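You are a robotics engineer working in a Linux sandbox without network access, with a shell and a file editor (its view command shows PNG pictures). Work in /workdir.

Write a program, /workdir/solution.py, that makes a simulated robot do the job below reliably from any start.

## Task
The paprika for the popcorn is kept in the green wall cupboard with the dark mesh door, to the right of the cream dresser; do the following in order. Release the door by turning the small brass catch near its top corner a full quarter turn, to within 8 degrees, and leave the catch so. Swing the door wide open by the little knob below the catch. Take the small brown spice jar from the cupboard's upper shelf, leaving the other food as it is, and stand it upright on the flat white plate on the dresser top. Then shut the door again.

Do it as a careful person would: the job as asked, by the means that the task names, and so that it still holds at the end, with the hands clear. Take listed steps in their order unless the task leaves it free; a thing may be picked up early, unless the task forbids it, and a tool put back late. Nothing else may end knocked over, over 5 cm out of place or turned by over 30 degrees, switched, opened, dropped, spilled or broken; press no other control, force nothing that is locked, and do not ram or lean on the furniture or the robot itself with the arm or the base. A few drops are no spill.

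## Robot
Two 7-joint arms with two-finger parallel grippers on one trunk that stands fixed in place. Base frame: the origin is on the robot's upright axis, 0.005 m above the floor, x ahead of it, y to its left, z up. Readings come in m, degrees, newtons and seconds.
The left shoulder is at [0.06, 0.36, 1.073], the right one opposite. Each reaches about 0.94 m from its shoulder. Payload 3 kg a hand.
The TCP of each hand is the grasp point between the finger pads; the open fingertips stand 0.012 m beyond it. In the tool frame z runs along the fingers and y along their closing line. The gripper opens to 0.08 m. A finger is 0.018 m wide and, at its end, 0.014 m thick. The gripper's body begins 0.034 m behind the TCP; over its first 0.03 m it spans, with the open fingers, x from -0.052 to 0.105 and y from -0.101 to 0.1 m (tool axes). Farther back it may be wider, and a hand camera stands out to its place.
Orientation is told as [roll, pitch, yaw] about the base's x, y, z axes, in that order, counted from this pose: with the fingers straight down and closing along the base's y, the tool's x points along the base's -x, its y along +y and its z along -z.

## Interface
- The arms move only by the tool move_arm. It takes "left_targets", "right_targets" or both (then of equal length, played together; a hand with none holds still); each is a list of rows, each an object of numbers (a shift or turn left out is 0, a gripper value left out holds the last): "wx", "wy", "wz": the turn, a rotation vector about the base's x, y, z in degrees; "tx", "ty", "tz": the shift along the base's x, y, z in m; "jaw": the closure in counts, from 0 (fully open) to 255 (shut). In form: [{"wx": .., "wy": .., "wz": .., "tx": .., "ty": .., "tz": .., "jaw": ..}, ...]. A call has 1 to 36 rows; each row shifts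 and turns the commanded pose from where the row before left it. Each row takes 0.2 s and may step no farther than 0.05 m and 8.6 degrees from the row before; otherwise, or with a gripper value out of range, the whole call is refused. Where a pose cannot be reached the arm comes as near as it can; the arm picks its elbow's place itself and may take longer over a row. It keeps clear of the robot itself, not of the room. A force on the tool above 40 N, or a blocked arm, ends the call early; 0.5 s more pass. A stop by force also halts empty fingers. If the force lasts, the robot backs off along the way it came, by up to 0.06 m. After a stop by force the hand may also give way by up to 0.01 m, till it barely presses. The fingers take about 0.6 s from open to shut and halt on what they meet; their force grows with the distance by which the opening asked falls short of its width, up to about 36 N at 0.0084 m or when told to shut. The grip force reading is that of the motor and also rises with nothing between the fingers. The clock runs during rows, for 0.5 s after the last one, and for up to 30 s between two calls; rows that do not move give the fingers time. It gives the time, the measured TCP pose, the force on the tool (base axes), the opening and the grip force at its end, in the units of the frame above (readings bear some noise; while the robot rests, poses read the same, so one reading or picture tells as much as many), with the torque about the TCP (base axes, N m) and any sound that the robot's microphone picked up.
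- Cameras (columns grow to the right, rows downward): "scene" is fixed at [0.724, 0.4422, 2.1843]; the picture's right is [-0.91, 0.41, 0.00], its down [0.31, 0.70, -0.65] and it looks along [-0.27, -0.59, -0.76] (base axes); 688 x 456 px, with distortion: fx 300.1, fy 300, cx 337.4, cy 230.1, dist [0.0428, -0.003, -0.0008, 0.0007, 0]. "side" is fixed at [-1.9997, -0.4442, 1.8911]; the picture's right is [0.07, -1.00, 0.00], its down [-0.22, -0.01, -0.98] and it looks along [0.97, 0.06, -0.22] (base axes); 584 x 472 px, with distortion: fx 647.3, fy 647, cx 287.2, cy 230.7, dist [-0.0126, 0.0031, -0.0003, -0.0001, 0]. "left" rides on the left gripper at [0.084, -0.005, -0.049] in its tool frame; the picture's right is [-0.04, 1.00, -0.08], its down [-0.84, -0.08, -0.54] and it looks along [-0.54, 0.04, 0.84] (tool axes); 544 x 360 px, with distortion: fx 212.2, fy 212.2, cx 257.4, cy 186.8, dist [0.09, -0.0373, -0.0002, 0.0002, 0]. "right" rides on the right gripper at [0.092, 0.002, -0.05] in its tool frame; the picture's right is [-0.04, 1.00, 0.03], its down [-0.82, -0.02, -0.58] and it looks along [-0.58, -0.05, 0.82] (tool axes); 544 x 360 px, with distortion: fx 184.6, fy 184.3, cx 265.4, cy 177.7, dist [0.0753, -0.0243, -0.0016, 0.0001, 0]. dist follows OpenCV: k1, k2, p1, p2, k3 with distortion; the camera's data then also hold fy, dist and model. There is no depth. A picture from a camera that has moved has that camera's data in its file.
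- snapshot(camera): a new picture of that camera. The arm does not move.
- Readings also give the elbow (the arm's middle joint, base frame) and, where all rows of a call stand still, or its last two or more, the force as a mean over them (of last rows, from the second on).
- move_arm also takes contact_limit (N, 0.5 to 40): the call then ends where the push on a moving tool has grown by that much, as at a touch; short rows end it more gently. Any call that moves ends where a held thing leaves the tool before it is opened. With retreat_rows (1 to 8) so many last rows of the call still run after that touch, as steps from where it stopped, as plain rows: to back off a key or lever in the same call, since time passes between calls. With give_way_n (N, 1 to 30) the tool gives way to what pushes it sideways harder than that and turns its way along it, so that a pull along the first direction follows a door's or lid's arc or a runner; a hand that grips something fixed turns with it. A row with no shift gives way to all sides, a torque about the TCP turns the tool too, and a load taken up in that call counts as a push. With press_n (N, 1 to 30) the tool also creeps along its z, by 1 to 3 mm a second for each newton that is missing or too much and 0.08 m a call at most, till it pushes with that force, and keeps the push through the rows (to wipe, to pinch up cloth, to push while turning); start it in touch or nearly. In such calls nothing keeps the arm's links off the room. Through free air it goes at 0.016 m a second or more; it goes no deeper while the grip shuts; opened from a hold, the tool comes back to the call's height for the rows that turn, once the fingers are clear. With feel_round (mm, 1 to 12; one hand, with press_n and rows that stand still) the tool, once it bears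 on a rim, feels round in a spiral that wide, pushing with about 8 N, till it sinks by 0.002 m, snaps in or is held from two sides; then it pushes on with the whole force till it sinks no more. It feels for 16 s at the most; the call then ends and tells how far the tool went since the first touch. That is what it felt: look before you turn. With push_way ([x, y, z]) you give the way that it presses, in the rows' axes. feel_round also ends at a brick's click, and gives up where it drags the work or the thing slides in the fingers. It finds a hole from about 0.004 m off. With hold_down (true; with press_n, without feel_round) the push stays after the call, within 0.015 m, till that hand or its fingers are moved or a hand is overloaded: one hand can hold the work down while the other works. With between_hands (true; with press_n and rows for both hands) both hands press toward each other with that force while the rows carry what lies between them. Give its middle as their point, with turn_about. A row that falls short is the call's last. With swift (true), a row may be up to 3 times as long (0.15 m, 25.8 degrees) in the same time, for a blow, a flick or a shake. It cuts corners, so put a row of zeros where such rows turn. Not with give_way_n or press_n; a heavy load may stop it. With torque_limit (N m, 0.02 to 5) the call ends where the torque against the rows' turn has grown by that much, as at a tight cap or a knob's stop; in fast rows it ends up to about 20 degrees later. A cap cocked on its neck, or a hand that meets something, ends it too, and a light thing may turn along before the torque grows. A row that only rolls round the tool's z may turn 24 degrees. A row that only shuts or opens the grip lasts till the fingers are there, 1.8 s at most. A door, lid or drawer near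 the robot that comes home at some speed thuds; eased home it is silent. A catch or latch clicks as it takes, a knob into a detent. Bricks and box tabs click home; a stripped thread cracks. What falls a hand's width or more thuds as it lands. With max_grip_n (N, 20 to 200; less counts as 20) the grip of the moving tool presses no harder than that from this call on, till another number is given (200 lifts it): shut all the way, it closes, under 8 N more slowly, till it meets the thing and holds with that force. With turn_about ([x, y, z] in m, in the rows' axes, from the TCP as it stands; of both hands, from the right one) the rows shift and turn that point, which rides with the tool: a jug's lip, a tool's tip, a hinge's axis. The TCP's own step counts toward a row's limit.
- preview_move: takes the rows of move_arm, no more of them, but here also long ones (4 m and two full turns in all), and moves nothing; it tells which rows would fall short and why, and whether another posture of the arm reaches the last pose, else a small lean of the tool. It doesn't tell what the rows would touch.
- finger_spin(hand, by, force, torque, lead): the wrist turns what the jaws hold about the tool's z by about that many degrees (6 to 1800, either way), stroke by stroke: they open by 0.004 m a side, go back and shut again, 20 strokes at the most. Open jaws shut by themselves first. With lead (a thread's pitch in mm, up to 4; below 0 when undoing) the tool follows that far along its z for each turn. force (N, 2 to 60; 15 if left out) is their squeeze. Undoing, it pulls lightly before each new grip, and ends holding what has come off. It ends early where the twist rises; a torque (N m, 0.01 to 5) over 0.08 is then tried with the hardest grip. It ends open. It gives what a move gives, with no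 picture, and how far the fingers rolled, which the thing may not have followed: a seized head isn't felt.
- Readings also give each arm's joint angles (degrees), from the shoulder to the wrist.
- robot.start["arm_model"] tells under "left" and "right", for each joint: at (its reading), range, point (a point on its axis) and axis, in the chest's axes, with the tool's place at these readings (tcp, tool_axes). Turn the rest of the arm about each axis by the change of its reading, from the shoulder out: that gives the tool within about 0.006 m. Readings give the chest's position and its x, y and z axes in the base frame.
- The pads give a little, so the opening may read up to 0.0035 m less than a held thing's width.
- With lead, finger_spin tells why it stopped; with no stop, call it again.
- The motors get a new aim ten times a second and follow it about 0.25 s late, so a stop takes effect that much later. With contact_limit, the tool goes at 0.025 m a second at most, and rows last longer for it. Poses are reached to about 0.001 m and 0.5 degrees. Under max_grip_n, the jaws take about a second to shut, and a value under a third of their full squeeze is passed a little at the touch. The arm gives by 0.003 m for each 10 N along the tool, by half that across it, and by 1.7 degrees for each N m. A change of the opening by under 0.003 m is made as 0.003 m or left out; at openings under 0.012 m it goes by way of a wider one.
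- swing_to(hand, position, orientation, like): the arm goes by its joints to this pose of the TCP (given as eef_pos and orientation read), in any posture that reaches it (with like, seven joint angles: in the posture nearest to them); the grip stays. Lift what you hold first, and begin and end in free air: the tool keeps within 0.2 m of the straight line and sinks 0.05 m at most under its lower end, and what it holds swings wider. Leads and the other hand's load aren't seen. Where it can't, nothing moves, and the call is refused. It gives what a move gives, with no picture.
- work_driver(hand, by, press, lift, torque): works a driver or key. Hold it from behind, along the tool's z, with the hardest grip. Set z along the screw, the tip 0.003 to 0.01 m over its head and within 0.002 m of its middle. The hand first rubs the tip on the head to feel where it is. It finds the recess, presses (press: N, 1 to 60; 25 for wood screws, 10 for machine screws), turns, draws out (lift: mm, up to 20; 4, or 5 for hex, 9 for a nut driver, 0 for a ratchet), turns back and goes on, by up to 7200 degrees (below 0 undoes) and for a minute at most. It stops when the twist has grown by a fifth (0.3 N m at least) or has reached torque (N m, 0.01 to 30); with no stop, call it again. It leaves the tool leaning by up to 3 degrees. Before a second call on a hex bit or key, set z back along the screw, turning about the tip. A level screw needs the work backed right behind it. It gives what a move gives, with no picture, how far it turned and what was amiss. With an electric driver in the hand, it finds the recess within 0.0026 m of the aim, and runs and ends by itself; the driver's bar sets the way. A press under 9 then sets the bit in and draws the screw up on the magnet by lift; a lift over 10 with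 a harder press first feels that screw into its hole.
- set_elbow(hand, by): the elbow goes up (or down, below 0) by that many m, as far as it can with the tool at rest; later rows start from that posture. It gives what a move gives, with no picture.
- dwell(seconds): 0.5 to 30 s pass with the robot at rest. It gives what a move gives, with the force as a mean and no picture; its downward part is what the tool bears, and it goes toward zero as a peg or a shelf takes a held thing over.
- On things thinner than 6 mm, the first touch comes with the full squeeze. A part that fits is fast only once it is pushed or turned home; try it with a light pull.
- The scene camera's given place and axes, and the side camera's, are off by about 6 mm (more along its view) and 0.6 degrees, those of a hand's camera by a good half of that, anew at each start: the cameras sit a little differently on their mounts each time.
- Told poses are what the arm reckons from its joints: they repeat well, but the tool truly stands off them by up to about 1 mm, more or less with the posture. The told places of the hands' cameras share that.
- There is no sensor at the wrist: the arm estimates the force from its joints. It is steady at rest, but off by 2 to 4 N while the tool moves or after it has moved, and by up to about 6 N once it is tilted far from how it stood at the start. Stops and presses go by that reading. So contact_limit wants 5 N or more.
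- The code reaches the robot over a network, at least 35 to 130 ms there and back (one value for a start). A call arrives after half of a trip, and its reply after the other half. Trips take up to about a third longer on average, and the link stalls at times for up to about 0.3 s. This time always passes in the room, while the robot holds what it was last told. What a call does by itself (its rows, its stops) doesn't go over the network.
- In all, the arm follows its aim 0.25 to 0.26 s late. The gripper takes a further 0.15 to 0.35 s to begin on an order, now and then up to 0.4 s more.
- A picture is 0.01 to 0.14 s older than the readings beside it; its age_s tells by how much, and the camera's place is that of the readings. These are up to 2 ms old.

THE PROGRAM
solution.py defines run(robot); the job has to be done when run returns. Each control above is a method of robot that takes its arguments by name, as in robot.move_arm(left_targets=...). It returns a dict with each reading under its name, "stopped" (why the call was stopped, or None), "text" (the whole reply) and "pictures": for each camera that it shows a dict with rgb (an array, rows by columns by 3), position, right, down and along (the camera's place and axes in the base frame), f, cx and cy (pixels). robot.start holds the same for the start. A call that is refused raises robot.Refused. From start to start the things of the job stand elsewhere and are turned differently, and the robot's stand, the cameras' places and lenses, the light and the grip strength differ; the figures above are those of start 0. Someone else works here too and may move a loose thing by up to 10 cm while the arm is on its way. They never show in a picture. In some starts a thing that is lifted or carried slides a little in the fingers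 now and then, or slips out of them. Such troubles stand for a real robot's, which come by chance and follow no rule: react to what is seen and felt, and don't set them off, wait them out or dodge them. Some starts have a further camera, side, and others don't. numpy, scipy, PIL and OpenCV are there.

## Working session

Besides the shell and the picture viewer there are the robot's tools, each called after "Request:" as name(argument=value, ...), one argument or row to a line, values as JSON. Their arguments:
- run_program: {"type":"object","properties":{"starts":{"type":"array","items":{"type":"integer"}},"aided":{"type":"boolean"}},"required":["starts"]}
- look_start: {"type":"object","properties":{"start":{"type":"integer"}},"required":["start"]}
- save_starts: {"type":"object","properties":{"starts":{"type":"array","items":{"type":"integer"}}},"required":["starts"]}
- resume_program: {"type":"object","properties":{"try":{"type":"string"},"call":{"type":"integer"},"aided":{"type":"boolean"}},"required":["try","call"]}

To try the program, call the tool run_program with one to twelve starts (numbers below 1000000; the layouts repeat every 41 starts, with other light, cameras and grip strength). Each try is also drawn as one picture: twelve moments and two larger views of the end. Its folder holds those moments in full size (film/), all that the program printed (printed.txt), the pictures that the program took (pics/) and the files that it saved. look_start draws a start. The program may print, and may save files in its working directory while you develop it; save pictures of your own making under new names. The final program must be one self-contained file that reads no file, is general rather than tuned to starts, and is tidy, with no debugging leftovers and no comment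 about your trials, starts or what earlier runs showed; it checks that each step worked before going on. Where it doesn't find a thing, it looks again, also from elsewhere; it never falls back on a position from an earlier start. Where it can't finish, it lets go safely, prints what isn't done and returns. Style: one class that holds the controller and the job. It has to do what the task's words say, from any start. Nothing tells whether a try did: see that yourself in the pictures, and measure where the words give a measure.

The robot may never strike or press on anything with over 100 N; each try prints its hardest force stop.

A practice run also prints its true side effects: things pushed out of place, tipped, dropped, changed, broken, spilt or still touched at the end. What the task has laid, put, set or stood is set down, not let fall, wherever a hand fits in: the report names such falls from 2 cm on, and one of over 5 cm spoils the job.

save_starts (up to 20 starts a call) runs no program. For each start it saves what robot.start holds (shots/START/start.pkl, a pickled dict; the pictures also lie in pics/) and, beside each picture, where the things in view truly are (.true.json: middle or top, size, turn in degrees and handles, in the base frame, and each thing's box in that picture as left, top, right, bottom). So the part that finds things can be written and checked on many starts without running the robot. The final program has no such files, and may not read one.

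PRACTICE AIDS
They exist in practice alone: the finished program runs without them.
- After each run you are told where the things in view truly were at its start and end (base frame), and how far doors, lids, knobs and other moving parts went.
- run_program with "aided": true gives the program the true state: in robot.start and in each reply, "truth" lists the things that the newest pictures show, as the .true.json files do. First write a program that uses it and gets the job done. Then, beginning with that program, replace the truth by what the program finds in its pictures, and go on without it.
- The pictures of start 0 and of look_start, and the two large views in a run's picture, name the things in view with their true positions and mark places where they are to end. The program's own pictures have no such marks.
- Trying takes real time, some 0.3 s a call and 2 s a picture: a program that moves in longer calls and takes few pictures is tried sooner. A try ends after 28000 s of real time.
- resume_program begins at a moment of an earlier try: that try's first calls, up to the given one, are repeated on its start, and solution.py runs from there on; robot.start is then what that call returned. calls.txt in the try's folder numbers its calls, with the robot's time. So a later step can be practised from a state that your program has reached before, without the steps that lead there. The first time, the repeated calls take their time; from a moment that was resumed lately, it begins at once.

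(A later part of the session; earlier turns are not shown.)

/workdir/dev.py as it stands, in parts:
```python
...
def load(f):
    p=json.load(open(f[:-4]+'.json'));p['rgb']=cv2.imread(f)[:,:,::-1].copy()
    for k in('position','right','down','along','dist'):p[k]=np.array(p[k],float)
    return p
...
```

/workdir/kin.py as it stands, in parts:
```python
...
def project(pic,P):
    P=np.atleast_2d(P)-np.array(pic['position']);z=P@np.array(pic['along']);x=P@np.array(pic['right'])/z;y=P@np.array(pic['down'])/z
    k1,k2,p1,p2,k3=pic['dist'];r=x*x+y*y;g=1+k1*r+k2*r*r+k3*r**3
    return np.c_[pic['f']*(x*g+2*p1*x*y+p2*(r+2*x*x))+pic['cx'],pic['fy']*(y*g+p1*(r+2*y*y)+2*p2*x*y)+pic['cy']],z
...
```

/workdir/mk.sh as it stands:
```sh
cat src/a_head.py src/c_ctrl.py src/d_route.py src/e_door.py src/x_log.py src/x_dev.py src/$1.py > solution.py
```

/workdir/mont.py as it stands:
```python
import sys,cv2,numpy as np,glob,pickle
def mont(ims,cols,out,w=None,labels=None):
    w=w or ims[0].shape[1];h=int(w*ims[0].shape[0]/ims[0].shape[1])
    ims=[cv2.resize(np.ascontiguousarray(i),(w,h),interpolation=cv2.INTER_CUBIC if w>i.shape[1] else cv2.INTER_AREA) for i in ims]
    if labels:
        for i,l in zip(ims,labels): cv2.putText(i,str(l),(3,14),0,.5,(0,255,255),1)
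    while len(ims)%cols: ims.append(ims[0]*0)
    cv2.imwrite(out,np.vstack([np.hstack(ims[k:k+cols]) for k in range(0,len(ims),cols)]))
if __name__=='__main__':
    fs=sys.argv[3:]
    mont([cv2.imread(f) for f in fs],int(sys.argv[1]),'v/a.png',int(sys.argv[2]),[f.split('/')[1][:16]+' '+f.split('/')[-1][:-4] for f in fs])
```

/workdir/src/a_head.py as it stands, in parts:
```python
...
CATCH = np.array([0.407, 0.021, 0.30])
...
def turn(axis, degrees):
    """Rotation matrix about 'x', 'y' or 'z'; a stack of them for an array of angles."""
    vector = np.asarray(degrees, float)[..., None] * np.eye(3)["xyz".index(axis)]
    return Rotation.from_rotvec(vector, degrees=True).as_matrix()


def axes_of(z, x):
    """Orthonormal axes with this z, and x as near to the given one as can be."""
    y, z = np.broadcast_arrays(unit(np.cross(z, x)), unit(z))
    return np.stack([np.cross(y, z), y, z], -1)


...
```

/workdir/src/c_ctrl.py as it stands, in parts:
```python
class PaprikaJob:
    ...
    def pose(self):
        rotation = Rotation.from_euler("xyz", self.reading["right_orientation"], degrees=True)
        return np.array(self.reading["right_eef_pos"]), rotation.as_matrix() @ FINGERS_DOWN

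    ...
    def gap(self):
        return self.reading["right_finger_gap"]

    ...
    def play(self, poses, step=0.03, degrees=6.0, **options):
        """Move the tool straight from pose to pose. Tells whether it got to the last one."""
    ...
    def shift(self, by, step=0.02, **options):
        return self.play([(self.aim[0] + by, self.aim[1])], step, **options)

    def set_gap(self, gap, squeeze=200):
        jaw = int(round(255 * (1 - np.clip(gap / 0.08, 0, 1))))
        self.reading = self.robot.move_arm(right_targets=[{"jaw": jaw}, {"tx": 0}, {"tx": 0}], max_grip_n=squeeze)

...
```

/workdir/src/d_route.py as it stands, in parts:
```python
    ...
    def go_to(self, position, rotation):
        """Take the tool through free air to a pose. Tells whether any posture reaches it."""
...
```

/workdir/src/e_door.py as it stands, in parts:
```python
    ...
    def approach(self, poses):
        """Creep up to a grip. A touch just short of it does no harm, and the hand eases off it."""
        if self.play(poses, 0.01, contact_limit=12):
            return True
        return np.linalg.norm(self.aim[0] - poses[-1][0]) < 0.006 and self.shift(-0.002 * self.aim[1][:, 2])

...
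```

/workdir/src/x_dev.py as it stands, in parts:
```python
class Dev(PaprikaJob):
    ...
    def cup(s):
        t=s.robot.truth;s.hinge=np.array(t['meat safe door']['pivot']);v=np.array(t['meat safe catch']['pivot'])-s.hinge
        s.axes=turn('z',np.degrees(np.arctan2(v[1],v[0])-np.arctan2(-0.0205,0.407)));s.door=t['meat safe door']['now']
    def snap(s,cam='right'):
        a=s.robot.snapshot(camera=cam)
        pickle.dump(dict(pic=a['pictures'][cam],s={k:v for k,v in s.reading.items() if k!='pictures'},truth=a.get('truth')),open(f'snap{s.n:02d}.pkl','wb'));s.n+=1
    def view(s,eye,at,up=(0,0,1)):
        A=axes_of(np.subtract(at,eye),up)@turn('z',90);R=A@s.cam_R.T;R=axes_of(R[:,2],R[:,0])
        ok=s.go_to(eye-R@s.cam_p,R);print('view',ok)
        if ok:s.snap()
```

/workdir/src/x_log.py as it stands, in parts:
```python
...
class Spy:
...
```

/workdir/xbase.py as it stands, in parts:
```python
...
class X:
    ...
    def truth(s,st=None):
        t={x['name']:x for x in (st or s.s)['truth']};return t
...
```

View /workdir/runs/008_start0/film.png

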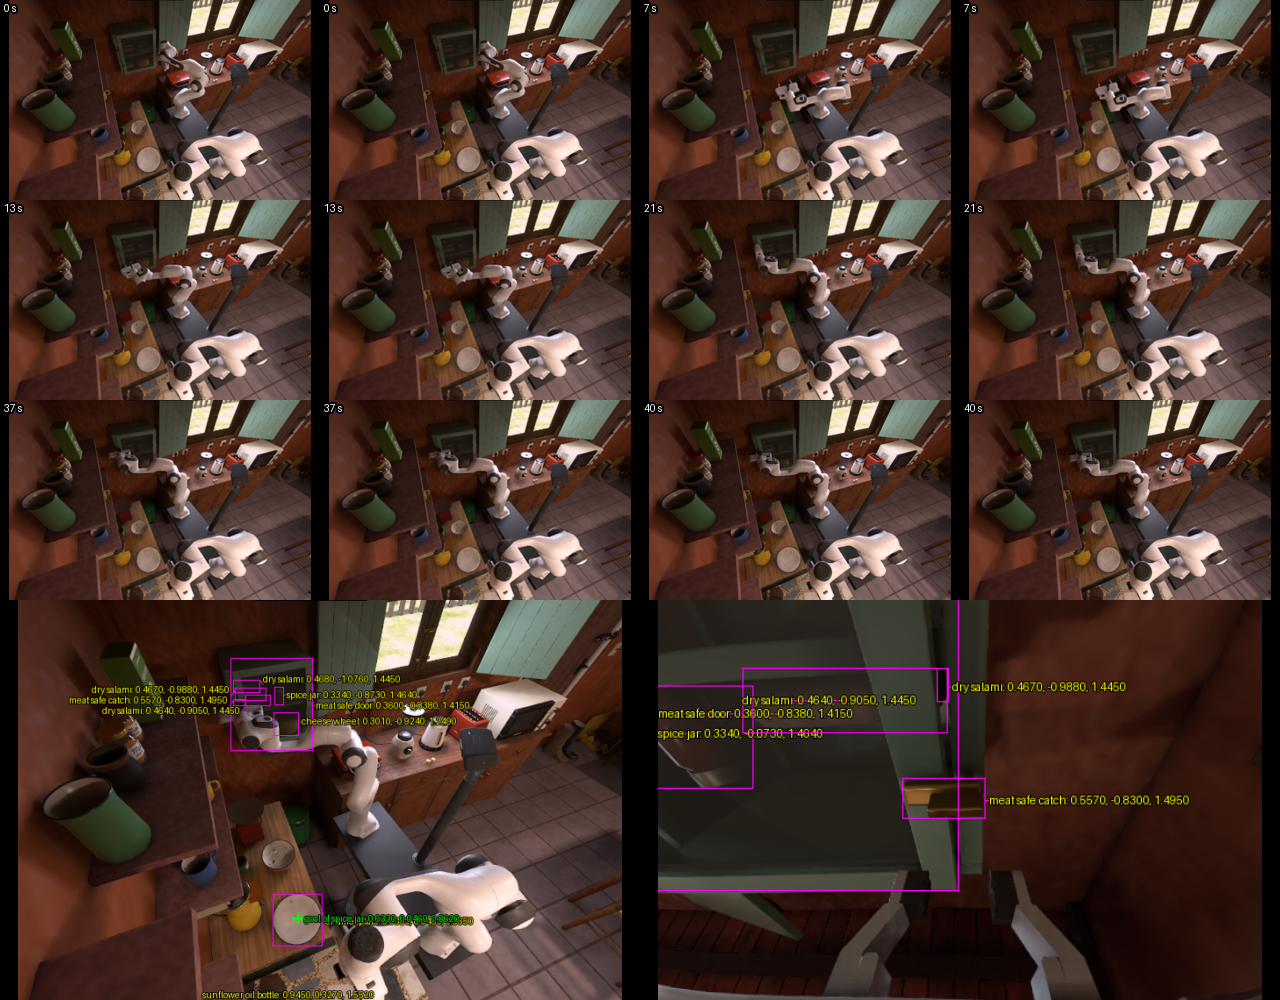

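View /workdir/v/a.png

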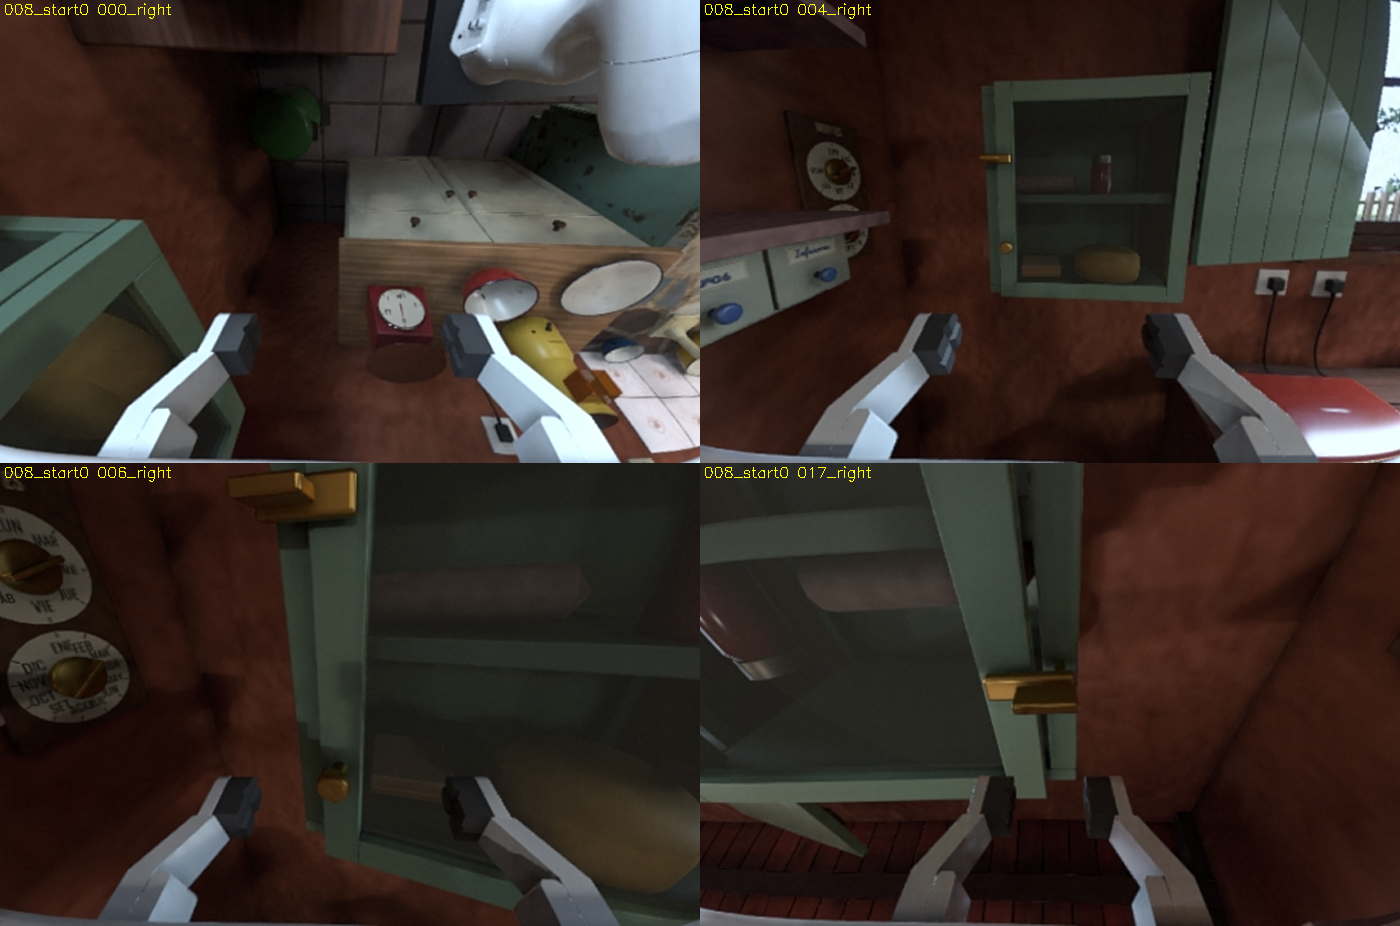

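```bash
cd /workdir && cat > src/x_t3.py <<'E'
def run(robot):
    j=Dev(Spy(robot));j.cup();W=j.to_base
    j.play([(np.array([.25,-.53,1.31]),j.pose()[1])])
    j.view(np.array([.46,-.34,1.44]),[.46,-.8,1.36])
    j.set_gap(.03);R=lambda a:j.axes@turn('y',a)@axes_of([0,-1,0],[-1,0,0])
    j.go_to(W(CATCH+[0,.05,0]),R(0));P=W(CATCH+[0,.005,0]);j.approach([(P,R(0))]);j.snap();j.set_gap(0);j.snap()
    for a in (3,6,10,15,20,0,-3,-6,-10,-15,-20,0):
        j.play([(P,R(a))],degrees=3);j.snap();print(a,j.robot.truth['meat safe catch']['now'])
    j.set_gap(.03);j.shift([0,.05,0])
E
sh mk.sh x_t3
```

```text
(no output)
```

Request:
run_program(
  starts=[0],
  aided=true,
)

```text
start 0: the program ran to its end; ended at 35 s after 35 calls; force stops 0; side effects: none; picture: runs/009_start0/film.png
truly, at the start (base frame, m): meat safe catch middle [0.557, -0.83, 1.495], turned to -0.0 degrees (shut 0.0, open 90.0); meat safe door middle [0.36, -0.838, 1.415], turned to 0.0 degrees (shut 0.0, open 105.0); spice jar middle [0.334, -0.873, 1.464], turned -70.0 degrees; enamel plate middle [0.633, 0.046, 0.865], turned -3.0 degrees; cheese wheel middle [0.301, -0.924, 1.249], turned -172.0 degrees; grater crank middle [0.677, 0.424, 0.943], turned to 0.0 degrees (shut 0.0, open 360.0); dry salami middle [0.464, -0.905, 1.445], turned 174.0 degrees; sunflower oil bottle middle [0.945, 0.327, 1.552], turned -93.0 degrees; ham sandwich middle [0.467, -0.961, 1.228]
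truly, at the end (base frame, m): meat safe catch middle [0.557, -0.83, 1.497], turned to 7.2 degrees (shut 0.0, open 90.0); meat safe door middle [0.36, -0.838, 1.415], turned to 0.0 degrees (shut 0.0, open 105.0); spice jar middle [0.334, -0.873, 1.464], turned -70.0 degrees; enamel plate middle [0.633, 0.046, 0.865], turned -3.0 degrees; dry salami middle [0.464, -0.905, 1.445], turned 174.0 degrees; dry salami middle [0.467, -0.988, 1.445], turned 179.0 degrees; dry salami middle [0.468, -1.076, 1.445], turned -169.0 degrees; ham sandwich middle [0.467, -0.961, 1.228]; tea ball drawer middle [0.863, -0.698, 1.311], slid to 0.0 (shut 0.0, open 0.122); grater crank middle [0.677, 0.424, 0.943], turned to 0.0 degrees (shut 0.0, open 360.0); napkin ring drawer middle [0.87, -0.586, 1.311], slid to 0.0 (shut 0.0, open 0.122); cheese wheel middle [0.301, -0.924, 1.249], turned -172.0 degrees; calendar weekday dial middle [0.947, -0.945, 1.47], turned to 246.6 degrees (shut 0.0, open 270.0); sunflower oil bottle middle [0.945, 0.327, 1.552], turned -93.0 degrees; calendar month dial middle [0.947, -0.945, 1.325], turned to 230.7 degrees (shut 0.0, open 308.0)
truly, parts that move: meat safe catch turns from 0 (shut) to 90 (open) degrees: -0 at the start, -0 to 19.6 on the way, 7.2 at the end; meat safe door turns from 0 (shut) to 105 (open) degrees: 0 at the start, 0 to 0 on the way, 0 at the end; grater crank turns from 0 (shut) to 360 (open) degrees: 0 at the start, 0 to 0 on the way, 0 at the end; dial scale pan slides from 0 (shut) to 30 (open) mm: 0 at the start, 0 to 0 on the way, 0 at the end; egg cup drawer slides from 0 (shut) to 122 (open) mm: 0 at the start, 0 to 0 on the way, 0 at the end; napkin ring drawer slides from 0 (shut) to 122 (open) mm: 0 at the start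, 0 to 0 on the way, 0 at the end; tea ball drawer slides from 0 (shut) to 122 (open) mm: 0 at the start, 0 to 0 on the way, 0 at the end; calendar weekday dial turns from 0 (shut) to 270 (open) degrees: 246.6 at the start, 246.6 to 246.6 on the way, 246.6 at the end
ove_ [23] t7.0 p[0.4572,-0.4242,1.3791] q[-54,-49,56,136,-79,79,-76] F[-0.5,0.5,0.0] T[0.24,0.04,-0.18] g0.0801 [-0.0, 0.0]
view True
  4 move_ [3,200] t8.8 p[0.457,-0.4242,1.3791] q[-54,-49,55,136,-79,79,-76] F[-1,0.8,-0.6] T[0.19,0.08,-0.18] g0.0297 [-0.0, 0.0]
  5 move_ [16] t13.0 p[0.5759,-0.7712,1.4946] q[-82,9,64,82,-96,75,-4] F[0.9,0.8,1.6] T[0.38,-0.07,-0.24] g0.0297 [-0.0, 0.0]
  6 move_ [5,12] t15.4 p[0.5731,-0.8159,1.4944] q[-82,15,65,78,-102,74,-6] F[0.3,1.7,0.8] T[0.34,0.11,-0.26] g0.0297 [-0.0, 0.0]
  8 move_ [3,200] t17.0 p[0.5727,-0.8168,1.4952] q[-82,15,65,78,-102,74,-6] F[0.2,-0.1,3.6] T[0.4,0.04,-0.18] g0.0078 [-0.0, 0.0]
  10 move_ [2] t18.1 p[0.5727,-0.8168,1.4952] q[-82,15,64,78,-102,74,-8] F[0.7,0.5,3.4] T[0.38,-0.08,-0.09] g0.0078 [2.3, 0.0]
3 2.4
  12 move_ [2] t19.1 p[0.5727,-0.8168,1.4952] q[-81,15,64,78,-102,74,-12] F[2.2,-1.3,4.9] T[0.48,0.08,-0.27] g0.0078 [5.8, 0.0]
6 5.8
  14 move_ [2] t20.1 p[0.5727,-0.8168,1.4952] q[-81,15,64,78,-102,74,-15] F[1.7,-0.8,2.9] T[0.27,0.15,-0.18] g0.0078 [9.6, 0.0]
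10 9.6
  16 move_ [2] t21.2 p[0.5727,-0.8168,1.4952] q[-81,14,63,78,-101,74,-20] F[1.3,-2.1,4.8] T[0.54,-0.15,-0.16] g0.0078 [14.7, 0.0]
15 14.7
  18 move_ [2] t22.2 p[0.5727,-0.8168,1.4952] q[-80,14,63,78,-101,74,-25] F[-0.1,-1,4.4] T[0.64,0.02,-0.01] g0.0078 [19.6, 0.0]
20 19.6
  20 move_ [7] t24.2 p[0.5729,-0.8168,1.4952] q[-82,15,65,78,-102,74,-7] F[2.4,0.2,4.0] T[0.35,0.66,-0.15] g0.0087 [3.5, 0.0]
0 3.5
  22 move_ [2] t25.3 p[0.5731,-0.8168,1.4952] q[-82,15,65,78,-102,75,-4] F[0.4,0.5,5.7] T[0.67,0.77,0.01] g0.0096 [3.4, 0.0]
-3 3.4
  24 move_ [2] t26.3 p[0.5732,-0.8169,1.4951] q[-82,15,65,78,-102,74,-1] F[5.2,-0.3,6.9] T[0.62,0.95,-0.29] g0.0102 [3.4, 0.0]
-6 3.4
  26 move_ [2] t27.4 p[0.5736,-0.8169,1.4952] q[-82,15,65,78,-102,74,3] F[5.2,-2.5,5.8] T[0.5,0.88,-0.2] g0.0114 [3.4, 0.0]
-10 3.4
  28 move_ [2] t28.4 p[0.574,-0.8169,1.4955] q[-81,15,64,77,-102,74,8] F[3.4,-3.1,6.3] T[0.35,0.88,-0.1] g0.0129 [3.4, 0.0]
-15 3.4
  30 move_ [2] t29.4 p[0.5744,-0.8169,1.4958] q[-81,15,64,77,-102,74,13] F[8.4,-6,7.6] T[0.23,0.84,-0.21] g0.0141 [3.4, 0.0]
-20 3.4
  32 move_ [7] t31.5 p[0.5745,-0.8168,1.495] q[-80,14,62,77,-101,74,-6] F[6.4,-3.3,6.5] T[0.59,0.45,0.0] g0.009 [4.4, 0.0]
0 4.4
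  34 move_ [3,200] t33.9 p[0.5746,-0.8168,1.4952] q[-80,14,62,78,-101,74,-7] F[0.1,1.1,0.1] T[0.33,0,-0.17] g0.0297 [7.2, 0.0]
  35 move_ [3] t35.1 p[0.5729,-0.7677,1.4932] q[-81,7,63,83,-95,74,-4] F[0.5,0.6,0.9] T[0.52,0.07,-0.05] g0.0297 [7.2, 0.0]
```

```bash
cd /workdir && cat > src/x_t3.py <<'E'
def run(robot):
    j=Dev(Spy(robot));j.cup();W=j.to_base
    j.play([(np.array([.25,-.53,1.31]),j.pose()[1])])
    j.view(np.array([.46,-.34,1.44]),[.46,-.8,1.36])
    j.set_gap(.03);R=lambda a:j.axes@turn('y',a)@axes_of([0,-1,0],[-1,0,0])
    j.go_to(W(CATCH+[0,.05,0]),R(0));P=W(CATCH+[0,.007,0]);j.approach([(P,R(0))]);j.set_gap(0,20);j.snap()
    for a in (10,20,30,40,50,60,70,80,90,95):
        j.play([(P,R(a))],degrees=4);j.snap()
    j.set_gap(.03);j.shift([0,.05,0]);j.snap()
E
sh mk.sh x_t3
```

```text
(no output)
```

Request:
run_program(
  starts=[0],
  aided=true,
)

```text
start 0: the program ran to its end; ended at 38 s after 31 calls; force stops 1, the hardest at 50 N; side effects: none; picture: runs/010_start0/film.png
truly, at the start (base frame, m): meat safe catch middle [0.557, -0.83, 1.495], turned to -0.0 degrees (shut 0.0, open 90.0); meat safe door middle [0.36, -0.838, 1.415], turned to 0.0 degrees (shut 0.0, open 105.0); spice jar middle [0.334, -0.873, 1.464], turned -70.0 degrees; enamel plate middle [0.633, 0.046, 0.865], turned -3.0 degrees; cheese wheel middle [0.301, -0.924, 1.249], turned -172.0 degrees; grater crank middle [0.677, 0.424, 0.943], turned to 0.0 degrees (shut 0.0, open 360.0); dry salami middle [0.464, -0.905, 1.445], turned 174.0 degrees; sunflower oil bottle middle [0.945, 0.327, 1.552], turned -93.0 degrees; ham sandwich middle [0.467, -0.961, 1.228]
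truly, at the end (base frame, m): meat safe catch middle [0.558, -0.83, 1.502], turned to 25.1 degrees (shut 0.0, open 90.0); meat safe door middle [0.36, -0.838, 1.415], turned to 0.0 degrees (shut 0.0, open 105.0); spice jar middle [0.334, -0.873, 1.464], turned -70.0 degrees; enamel plate middle [0.633, 0.046, 0.865], turned -3.0 degrees; dry salami middle [0.464, -0.905, 1.445], turned 174.0 degrees; dry salami middle [0.467, -0.988, 1.445], turned 179.0 degrees; dry salami middle [0.468, -1.076, 1.445], turned -169.0 degrees; tea ball drawer middle [0.863, -0.698, 1.311], slid to 0.0 (shut 0.0, open 0.122); ham sandwich middle [0.467, -0.961, 1.228]; grater crank middle [0.677, 0.424, 0.943], turned to 0.0 degrees (shut 0.0, open 360.0); napkin ring drawer middle [0.87, -0.586, 1.311], slid to 0.0 (shut 0.0, open 0.122); cheese wheel middle [0.301, -0.924, 1.249], turned -172.0 degrees; calendar weekday dial middle [0.947, -0.945, 1.47], turned to 246.6 degrees (shut 0.0, open 270.0); sunflower oil bottle middle [0.945, 0.327, 1.552], turned -93.0 degrees
truly, parts that move: meat safe catch turns from 0 (shut) to 90 (open) degrees: -0 at the start, -0 to 25.1 on the way, 25.1 at the end; meat safe door turns from 0 (shut) to 105 (open) degrees: 0 at the start, 0 to 0 on the way, 0 at the end; grater crank turns from 0 (shut) to 360 (open) degrees: 0 at the start, 0 to 0 on the way, 0 at the end; dial scale pan slides from 0 (shut) to 30 (open) mm: 0 at the start, 0 to 0 on the way, 0 at the end; egg cup drawer slides from 0 (shut) to 122 (open) mm: 0 at the start, 0 to 0 on the way, 0 at the end; napkin ring drawer slides from 0 (shut) to 122 (open) mm: 0 at the start, 0 to 0 on the way, 0 at the end; tea ball drawer slides from 0 (shut) to 122 (open) mm: 0 at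 the start, 0 to 0 on the way, 0 at the end; calendar weekday dial turns from 0 (shut) to 270 (open) degrees: 246.6 at the start, 246.6 to 246.6 on the way, 246.6 at the end
 0.0]
  2 move_ [23] t7.0 p[0.4572,-0.4242,1.3791] q[-54,-49,56,136,-79,79,-76] F[-0.5,0.5,0.0] T[0.24,0.04,-0.18] g0.0801 [-0.0, 0.0]
view True
  4 move_ [3,200] t8.8 p[0.457,-0.4242,1.3791] q[-54,-49,55,136,-79,79,-76] F[-1,0.8,-0.6] T[0.19,0.08,-0.18] g0.0297 [-0.0, 0.0]
  5 move_ [16] t12.8 p[0.5759,-0.7714,1.4944] q[-81,9,64,82,-97,76,-4] F[-0.2,0.5,-0.4] T[0.25,0.03,-0.09] g0.0297 [-0.0, 0.0]
  6 move_ [5,12] t15.1 p[0.573,-0.8148,1.4945] q[-81,15,64,78,-102,75,-6] F[0.7,1.4,-0.6] T[0.24,0.12,-0.15] g0.0297 [-0.0, 0.0]
  7 move_ [3,20] t17.7 p[0.573,-0.8145,1.4952] q[-81,15,64,78,-102,75,-6] F[2.5,1.9,3.1] T[0.47,0.16,-0.27] g0.0081 [-0.0, 0.0]
  9 move_ [3] t19.5 p[0.573,-0.8145,1.4952] q[-81,14,63,78,-101,74,-14] F[2.6,-0.9,4.2] T[0.48,-0.34,-0.23] g0.0105 [0.2, 0.0]
  11 move_ [3] t21.2 p[0.5742,-0.8145,1.4948] q[-80,14,62,78,-101,74,-25] F[4.8,-0.3,2.2] T[0.44,-0.35,-0.34] g0.0135 [0.2, 0.0]
  13 move_ [3] t23.0 p[0.575,-0.8147,1.4941] q[-79,14,61,78,-100,73,-35] F[6.6,-1,1.2] T[0.43,-0.41,-0.08] g0.0159 [0.2, 0.0]
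  15 move_ [3] t24.7 p[0.5759,-0.8146,1.4924] q[-80,15,63,78,-102,74,-45] F[7.9,-0.9,1.2] T[0.48,-0.52,0.06] g0.0177 [0.2, 0.0]
  17 move_ [3] t26.5 p[0.5765,-0.8143,1.4908] q[-80,14,62,78,-101,74,-55] F[6.3,-0.7,1.4] T[0.48,-0.29,0.12] g0.0189 [0.2, 0.0]
  19 move_ [3] t28.2 p[0.5766,-0.8145,1.4884] q[-80,14,61,78,-100,74,-65] F[9.4,-0.6,-7.8] T[0.6,-0.25,-0.24] g0.0195 [0.1, 0.0]
  21 move_ [3] t29.9 p[0.578,-0.8148,1.4853] q[-79,14,60,79,-100,73,-75] F[10.4,-2.1,-13.3] T[0.5,-0.01,0.05] g0.0141 [0.0, 0.0]
  23 move_ [3] t31.7 p[0.5792,-0.8151,1.4832] q[-80,14,63,79,-101,74,-85] F[6.3,3.4,-20.7] T[0.33,0.04,-0.1] g0.0081 [0.0, 0.0]
  25 move_ [3] t33.0 p[0.576,-0.8153,1.4821] q[-80,13,62,79,-100,73,-93] F[1.7,-1.5,-3.7] T[0.63,0.06,-0.24] g0.0024 [-0.0, 0.0] stops so far: 1, the hardest at 50 N stopped in row 3 (right hand): the force on the tool passed its limit at 50 N (the readings are from after the stop); the commanded pose is now the measured one
  27 move_ [2] t34.0 p[0.5753,-0.8147,1.4822] q[-80,13,61,80,-99,73,-99] F[-2.2,4.4,-36.3] T[0.36,-0.08,-0.36] g0.0 [0.0, 0.0] stops so far: 1, the hardest at 50 N
  29 move_ [3,200] t37.0 p[0.5765,-0.8139,1.4807] q[-79,13,60,80,-99,73,-99] F[4.6,1.2,-2.3] T[0.31,0.07,-0.25] g0.0294 [0.0, 0.0] stops so far: 1, the hardest at 50 N
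  30 move_ [3] t38.2 p[0.5731,-0.7612,1.4976] q[-80,6,61,83,-94,74,-98] F[1,2,0.7] T[0.34,-0.06,-0.23] g0.03 [25.1, 0.0] stops so far: 1, the hardest at 50 N
```

```bash
cd /workdir && python3 - <<'E'
from dev import *
ims=[];L=[]
for r,ks in(('009',[1,2,5,7,8,11,13,14]),('010',[1,2,4,6,7,8,10,12])):
    for k in ks:
        d=pickle.load(open(f'runs/{r}_start0/snap{k:02d}.pkl','rb'));p=d['pic']
        c=[t for t in d['truth'] if 'catch' in t['name']]
        u,v=project(p,np.array(d['s']['right_eef_pos']))[0][0].astype(int)
        im=p['rgb'][max(v-70,0):v+50,u-70:u+70,::-1];ims.append((255*(im/255.)**.5).astype(np.uint8));L.append(f"{r} {k} {c[0]['now'] if c else ''}")
mont(ims,4,'v/a.png',380,L)
E
```

```text
(no output)
```

View /workdir/v/a.png

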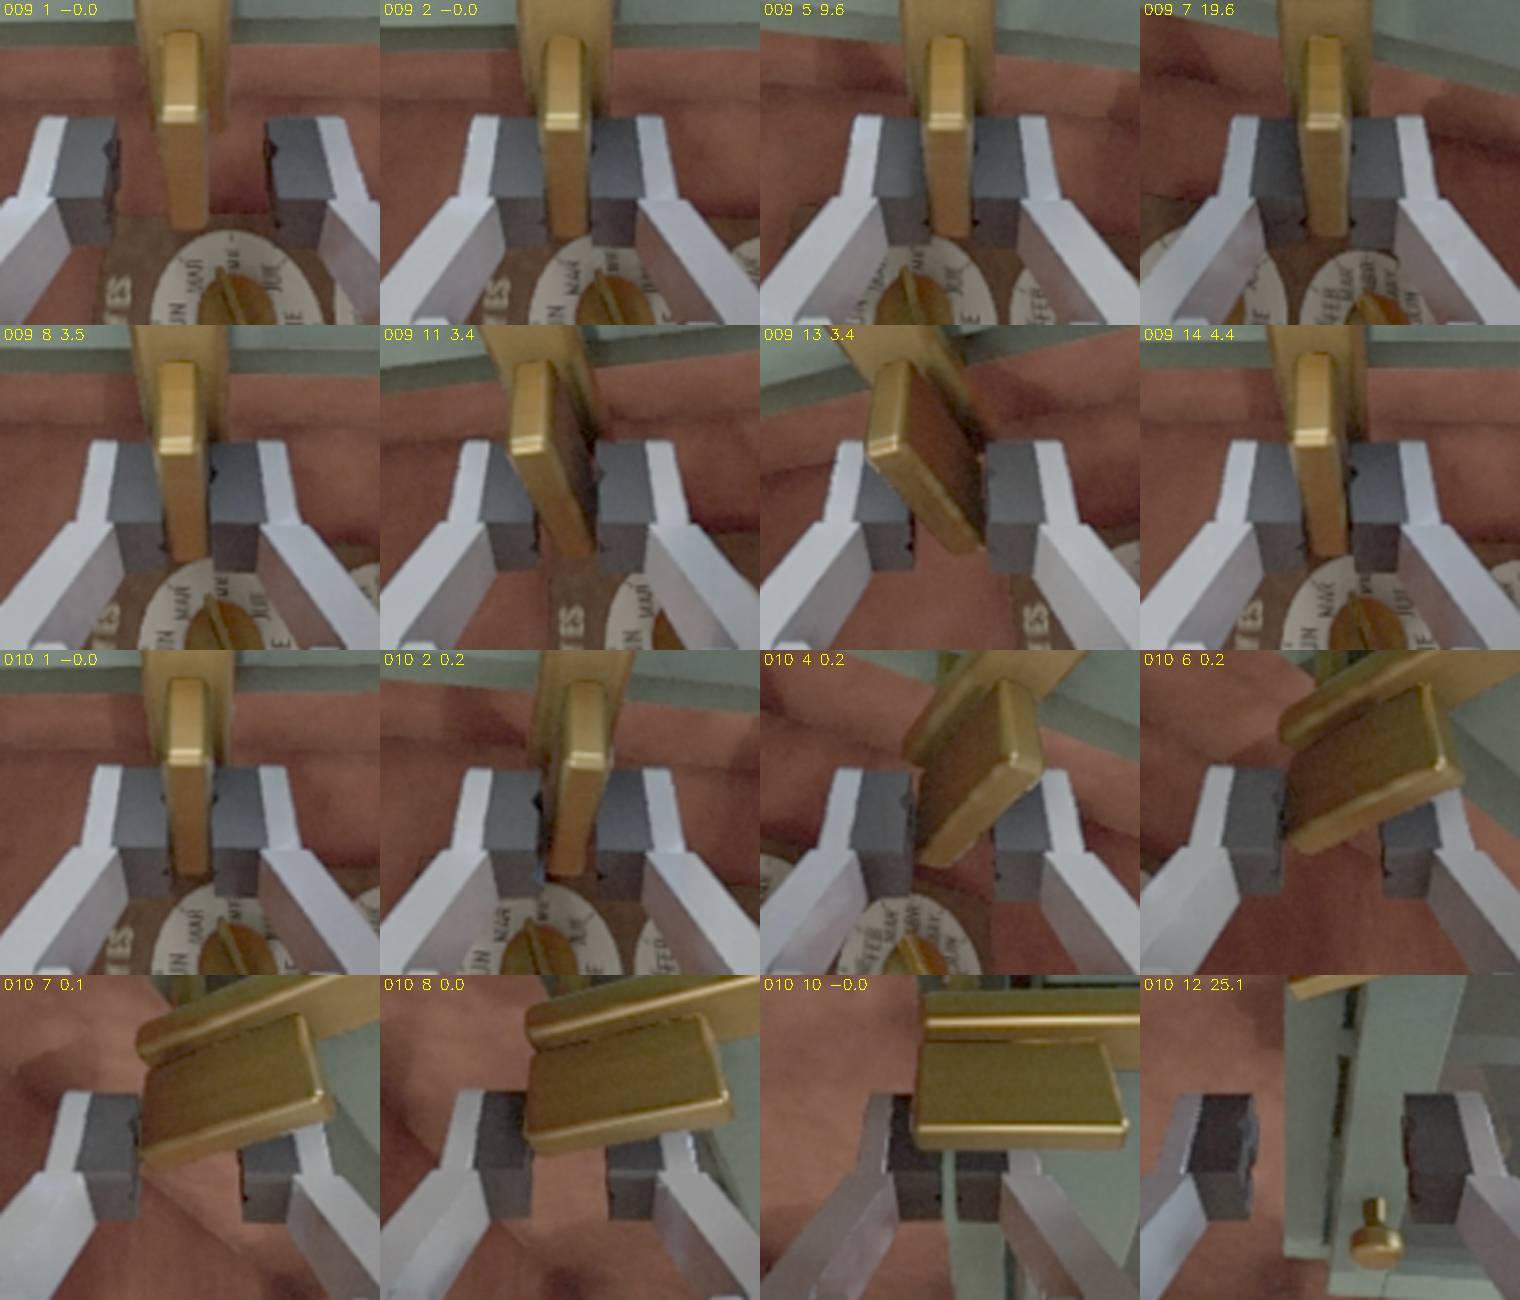

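```bash
cd /workdir && cat > src/x_t3.py <<'E'
def run(robot):
    j=Dev(Spy(robot));j.cup();W=j.to_base
    if j.pose()[0][1]<-.55: j.play([(np.array([.25,-.53,1.31]),j.pose()[1])])
    j.view(np.array([.46,-.34,1.44]),[.46,-.8,1.36])
    j.set_gap(.03);R=lambda a:j.axes@turn('y',a)@axes_of([0,-1,0],[-1,0,0])
    j.go_to(W(CATCH+[0,.05,0]),R(0));P=W(CATCH+[0,.007,0]);j.approach([(P,R(0))]);j.set_gap(0)
    for a in (.7,1.4,2.1,3,5,10,88,91,95,90,80):
        j.play([(P,R(a))],degrees=4)
        if a==10 and j.gap()>.0095: j.play([(P,R(0))]);break
    j.set_gap(.03);j.shift([0,.05,0]);j.snap();print(' '*2500)
E
sh mk.sh x_t3
```

```text
(no output)
```

Request:
run_program(
  starts=[0,2],
  aided=true,
)

```text
start 0: the program ran to its end; ended at 33 s after 21 calls; force stops 0; side effects: none; picture: runs/011_start0/film.png
truly, at the start (base frame, m): meat safe catch middle [0.557, -0.83, 1.495], turned to -0.0 degrees (shut 0.0, open 90.0); meat safe door middle [0.36, -0.838, 1.415], turned to 0.0 degrees (shut 0.0, open 105.0); spice jar middle [0.334, -0.873, 1.464], turned -70.0 degrees; enamel plate middle [0.633, 0.046, 0.865], turned -3.0 degrees; cheese wheel middle [0.301, -0.924, 1.249], turned -172.0 degrees; grater crank middle [0.677, 0.424, 0.943], turned to 0.0 degrees (shut 0.0, open 360.0); dry salami middle [0.464, -0.905, 1.445], turned 174.0 degrees; sunflower oil bottle middle [0.945, 0.327, 1.552], turned -93.0 degrees; ham sandwich middle [0.467, -0.961, 1.228]
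truly, at the end (base frame, m): meat safe catch middle [0.569, -0.83, 1.51], turned to 79.9 degrees (shut 0.0, open 90.0); meat safe door middle [0.36, -0.838, 1.415], turned to 0.0 degrees (shut 0.0, open 105.0); spice jar middle [0.334, -0.873, 1.464], turned -70.0 degrees; enamel plate middle [0.633, 0.046, 0.865], turned -3.0 degrees; dry salami middle [0.464, -0.905, 1.445], turned 174.0 degrees; dry salami middle [0.467, -0.988, 1.445], turned 179.0 degrees; dry salami middle [0.468, -1.076, 1.445], turned -169.0 degrees; ham sandwich middle [0.467, -0.961, 1.228]; tea ball drawer middle [0.863, -0.698, 1.311], slid to 0.0 (shut 0.0, open 0.122); grater crank middle [0.677, 0.424, 0.943], turned to 0.0 degrees (shut 0.0, open 360.0); napkin ring drawer middle [0.87, -0.586, 1.311], slid to 0.0 (shut 0.0, open 0.122); cheese wheel middle [0.301, -0.924, 1.249], turned -172.0 degrees; calendar weekday dial middle [0.947, -0.945, 1.47], turned to 246.6 degrees (shut 0.0, open 270.0); sunflower oil bottle middle [0.945, 0.327, 1.552], turned -93.0 degrees; calendar month dial middle [0.947, -0.945, 1.325], turned to 230.7 degrees (shut 0.0, open 308.0)
truly, parts that move: meat safe catch turns from 0 (shut) to 90 (open) degrees: -0 at the start, -0 to 90 on the way, 79.9 at the end; meat safe door turns from 0 (shut) to 105 (open) degrees: 0 at the start, 0 to 0 on the way, 0 at the end; grater crank turns from 0 (shut) to 360 (open) degrees: 0 at the start, 0 to 0 on the way, 0 at the end; dial scale pan slides from 0 (shut) to 30 (open) mm: 0 at the start, 0 to 0 on the way, 0 at the end; egg cup drawer slides from 0 (shut) to 122 (open) mm: 0 at the start, 0 to 0 on the way, 0 at the end; napkin ring drawer slides from 0 (shut) to 122 (open) mm: 0 at the start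, 0 to 0 on the way, 0 at the end; tea ball drawer slides from 0 (shut) to 122 (open) mm: 0 at the start, 0 to 0 on the way, 0 at the end; calendar weekday dial turns from 0 (shut) to 270 (open) degrees: 246.6 at the start, 246.6 to 246.6 on the way, 246.6 at the end

start 2: the program ran to its end; ended at 31 s after 20 calls; force stops 0; side effects: none; picture: runs/011_start2/film.png
truly, at the start (base frame, m): meat safe catch middle [0.667, -0.707, 1.498], turned to -0.0 degrees (shut 0.0, open 90.0); meat safe door middle [0.474, -0.743, 1.417], turned to 0.0 degrees (shut 0.0, open 105.0); spice jar middle [0.34, -0.816, 1.466], turned -104.0 degrees; enamel plate middle [0.62, 0.17, 0.868], turned 5.0 degrees; dial scale pan middle [0.76, -0.39, 1.056], slid to 0.0 (shut 0.0, open 0.03); egg cup drawer middle [0.934, -0.309, 1.314], slid to 0.0 (shut 0.0, open 0.122); napkin ring drawer middle [0.943, -0.421, 1.314], slid to 0.0 (shut 0.0, open 0.122); cake candle drawer middle [0.925, -0.196, 1.314], slid to 0.0 (shut 0.0, open 0.122); mould drawer middle [0.898, 0.141, 1.314], slid to 0.0 (shut 0.0, open 0.122); enamel mug middle [0.892, -0.19, 1.438], turned -154.0 degrees; lard pot middle [0.86, 0.616, 1.435], turned -85.0 degrees; enamel mug middle [0.869, 0.11, 1.438], turned -135.0 degrees; grater crank middle [0.61, 0.551, 0.945], turned to 0.0 degrees (shut 0.0, open 360.0); sunflower oil bottle middle [0.89, 0.493, 1.554], turned -85.0 degrees; lard pot lid middle [0.86, 0.616, 1.451], turned -85.0 degrees; tea ball drawer middle [0.952, -0.534, 1.314], slid to 0.0 (shut 0.0, open 0.122)
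truly, at the end (base frame, m): meat safe catch middle [0.68, -0.706, 1.513], turned to 80.2 degrees (shut 0.0, open 90.0); meat safe door middle [0.474, -0.743, 1.417], turned to 0.0 degrees (shut 0.0, open 105.0); spice jar middle [0.34, -0.816, 1.466], turned -104.0 degrees; enamel plate middle [0.62, 0.17, 0.868], turned 5.0 degrees; dry salami middle [0.549, -0.816, 1.447], turned 168.0 degrees; dry salami middle [0.578, -0.907, 1.447], turned -176.0 degrees; tea ball drawer middle [0.952, -0.534, 1.314], slid to 0.0 (shut 0.0, open 0.122); ham sandwich middle [0.597, -0.85, 1.231]; dry salami middle [0.59, -0.984, 1.447], turned -173.0 degrees; napkin ring drawer middle [0.943, -0.421, 1.314], slid to 0.0 (shut 0.0, open 0.122); mould drawer middle [0.898, 0.141, 1.314], slid to 0.0 (shut 0.0, open 0.122); lard pot middle [0.86, 0.616, 1.435], turned -85.0 degrees; enamel mug middle [0.869, 0.11, 1.438], turned -135.0 degrees; grater crank middle [0.61, 0.551, 0.945], turned to 0.0 degrees (shut 0.0, open 360.0); sunflower oil bottle middle [0.89, 0.493, 1.554], turned -85.0 degrees; calendar weekday dial middle [1.07, -0.767, 1.473], turned to 95.2 degrees (shut 0.0, open 270.0)
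truly, parts that move: meat safe catch turns from 0 (shut) to 90 (open) degrees: -0 at the start, -0 to 90 on the way, 80.2 at the end; meat safe door turns from 0 (shut) to 105 (open) degrees: 0 at the start, 0 to 0 on the way, 0 at the end; dial scale pan slides from 0 (shut) to 30 (open) mm: 0 at the start, 0 to 0 on the way, 0 at the end; egg cup drawer slides from 0 (shut) to 122 (open) mm: 0 at the start, 0 to 0 on the way, 0 at the end; napkin ring drawer slides from 0 (shut) to 122 (open) mm: 0 at the start, 0 to 0 on the way, 0 at the end; cake candle drawer slides from 0 (shut) to 122 (open) mm: 0 at the start, 0 to 0 on the way, 0 at the end; mould drawer slides from 0 (shut) to 122 (open) mm: 0 at the start, 0 to 0 on the way, 0 at the end; grater crank turns from 0 (shut) to 360 (open) degrees: 0 at the start, 0 to 0 on the way, 0 at the end
```

```bash
cd /workdir && for r in 011_start0 012_start2; do tail -n 16 runs/$r/printed.txt | sed 's/ t[0-9.]* / /; s/q\[.*,\(-*[0-9.]*\)\] F/\1 F/' | cut -c1-140; done
```

```text
  6 move_ [5,12] p[0.5731,-0.8141,1.4948] -6 F[0.6,1.2,-0.4] T[0.3,0.02,-0.18] g0.0297 [-0.0, 0.0]
  7 move_ [3,200] p[0.5731,-0.8143,1.4952] -6 F[1.2,-0.1,3.0] T[0.37,0.02,-0.21] g0.0078 [-0.0, 0.0]
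  8 move_ [1] p[0.5731,-0.8143,1.4952] -6 F[1.6,-0.1,3.7] T[0.4,-0.19,-0.29] g0.0078 [0.1, 0.0]
  9 move_ [1] p[0.5731,-0.8143,1.4952] -6 F[2,-0.2,3.6] T[0.45,-0.47,-0.24] g0.0078 [0.2, 0.0]
  10 move_ [1] p[0.5731,-0.8143,1.4952] -6 F[2.2,0.1,3.2] T[0.35,-0.53,-0.19] g0.0078 [0.6, 0.0]
  11 move_ [1] p[0.5731,-0.8143,1.4952] -8 F[1.4,0.9,3.4] T[0.31,-0.09,-0.2] g0.0078 [2.3, 0.0]
  12 move_ [1] p[0.573,-0.8143,1.4952] -11 F[1.2,0.1,5.2] T[0.52,0.14,0.09] g0.0078 [5.1, 0.0]
  13 move_ [2] p[0.573,-0.8143,1.4952] -16 F[2.1,-0.2,5.6] T[0.41,0.09,-0.24] g0.0078 [9.9, 0.0]
  14 move_ [20] p[0.5726,-0.8142,1.4948] -93 F[0.1,1.6,1.7] T[0.6,0.08,-0.07] g0.0078 [88.0, 0.0]
  15 move_ [1] p[0.5726,-0.8142,1.4948] -96 F[0.6,1.3,0.7] T[0.62,-0.27,-0.29] g0.0078 [90.0, 0.0]
  16 move_ [2] p[0.5726,-0.8143,1.4947] -99 F[0.3,0.6,0.6] T[0.36,-0.68,-0.31] g0.009 [90.0, 0.0]
  17 move_ [2] p[0.5726,-0.8143,1.4947] -95 F[1.8,-0.1,1.1] T[0.22,0.06,-0.27] g0.0078 [90.0, 0.0]
  18 move_ [3] p[0.5727,-0.8143,1.4947] -85 F[0.3,0.4,1.1] T[0.25,0.15,0.0] g0.0078 [80.0, 0.0]
  19 move_ [3,200] p[0.5727,-0.8143,1.4947] -85 F[0.2,0.1,1.0] T[0.39,0.11,-0.03] g0.03 [79.9, 0.0]
  20 move_ [3] p[0.5725,-0.7638,1.4944] -83 F[-2,-0.7,1.6] T[0.64,-0.11,0.02] g0.03 [79.9, 0.0]
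                                                                                                                                            tail: cannot open 'runs/012_start2/printed.txt' for reading: No such file or directory
```

```bash
cd /workdir && for r in 011_start2; do tail -n 16 runs/$r/printed.txt | sed 's/ t[0-9.]* / /; s/q\[.*,\(-*[0-9.]*\)\] F/\1 F/' | cut -c1-140 | head -12; done
```

```text
  5 move_ [5,12] p[0.6806,-0.6897,1.4971] -8 F[-3.1,2,3.0] T[0.25,-0.15,0.3] g0.0297 [-0.0, 0.0]
  6 move_ [3,200] p[0.6806,-0.6896,1.4975] -8 F[-2.3,0.9,4.9] T[0.29,-0.22,0.24] g0.0079 [0.0, 0.0]
  7 move_ [1] p[0.6806,-0.6896,1.4975] -8 F[-5.8,1.2,3.4] T[0.33,-0.35,0.32] g0.0079 [0.1, 0.0]
  8 move_ [1] p[0.6806,-0.6896,1.4975] -8 F[-6,1.7,3.6] T[0.25,-0.68,0.36] g0.0079 [0.3, 0.0]
  9 move_ [1] p[0.6806,-0.6896,1.4975] -9 F[-5.1,1.1,3.2] T[0.17,-0.72,0.34] g0.0083 [0.4, 0.0]
  10 move_ [1] p[0.6807,-0.6896,1.4975] -11 F[-5.9,1.5,3.6] T[0.22,0.41,0.36] g0.0079 [3.6, 0.0]
  11 move_ [1] p[0.6807,-0.6896,1.4975] -13 F[-4.1,2.1,2.2] T[0.07,0.04,0.19] g0.0079 [5.2, 0.0]
  12 move_ [2] p[0.6807,-0.6896,1.4975] -18 F[-4.6,1.3,3.8] T[0.47,-0.12,0.2] g0.0079 [9.9, 0.0]
  13 move_ [20] p[0.681,-0.6892,1.4978] -96 F[-2.9,-1,1.2] T[-0.13,-0.18,0.41] g0.0079 [88.1, 0.0]
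  14 move_ [1] p[0.681,-0.6892,1.4978] -98 F[-2.7,-0.6,2.0] T[0.3,-0.66,0.2] g0.0079 [90.0, 0.0]
  15 move_ [2] p[0.681,-0.6892,1.4979] -102 F[-2.3,1.3,2.3] T[0.37,-0.64,0.17] g0.0092 [90.0, 0.0]
  16 move_ [2] p[0.681,-0.6892,1.498] -98 F[-1.2,2.3,3.2] T[0.19,-0.35,0.19] g0.0079 [90.0, 0.0]
```

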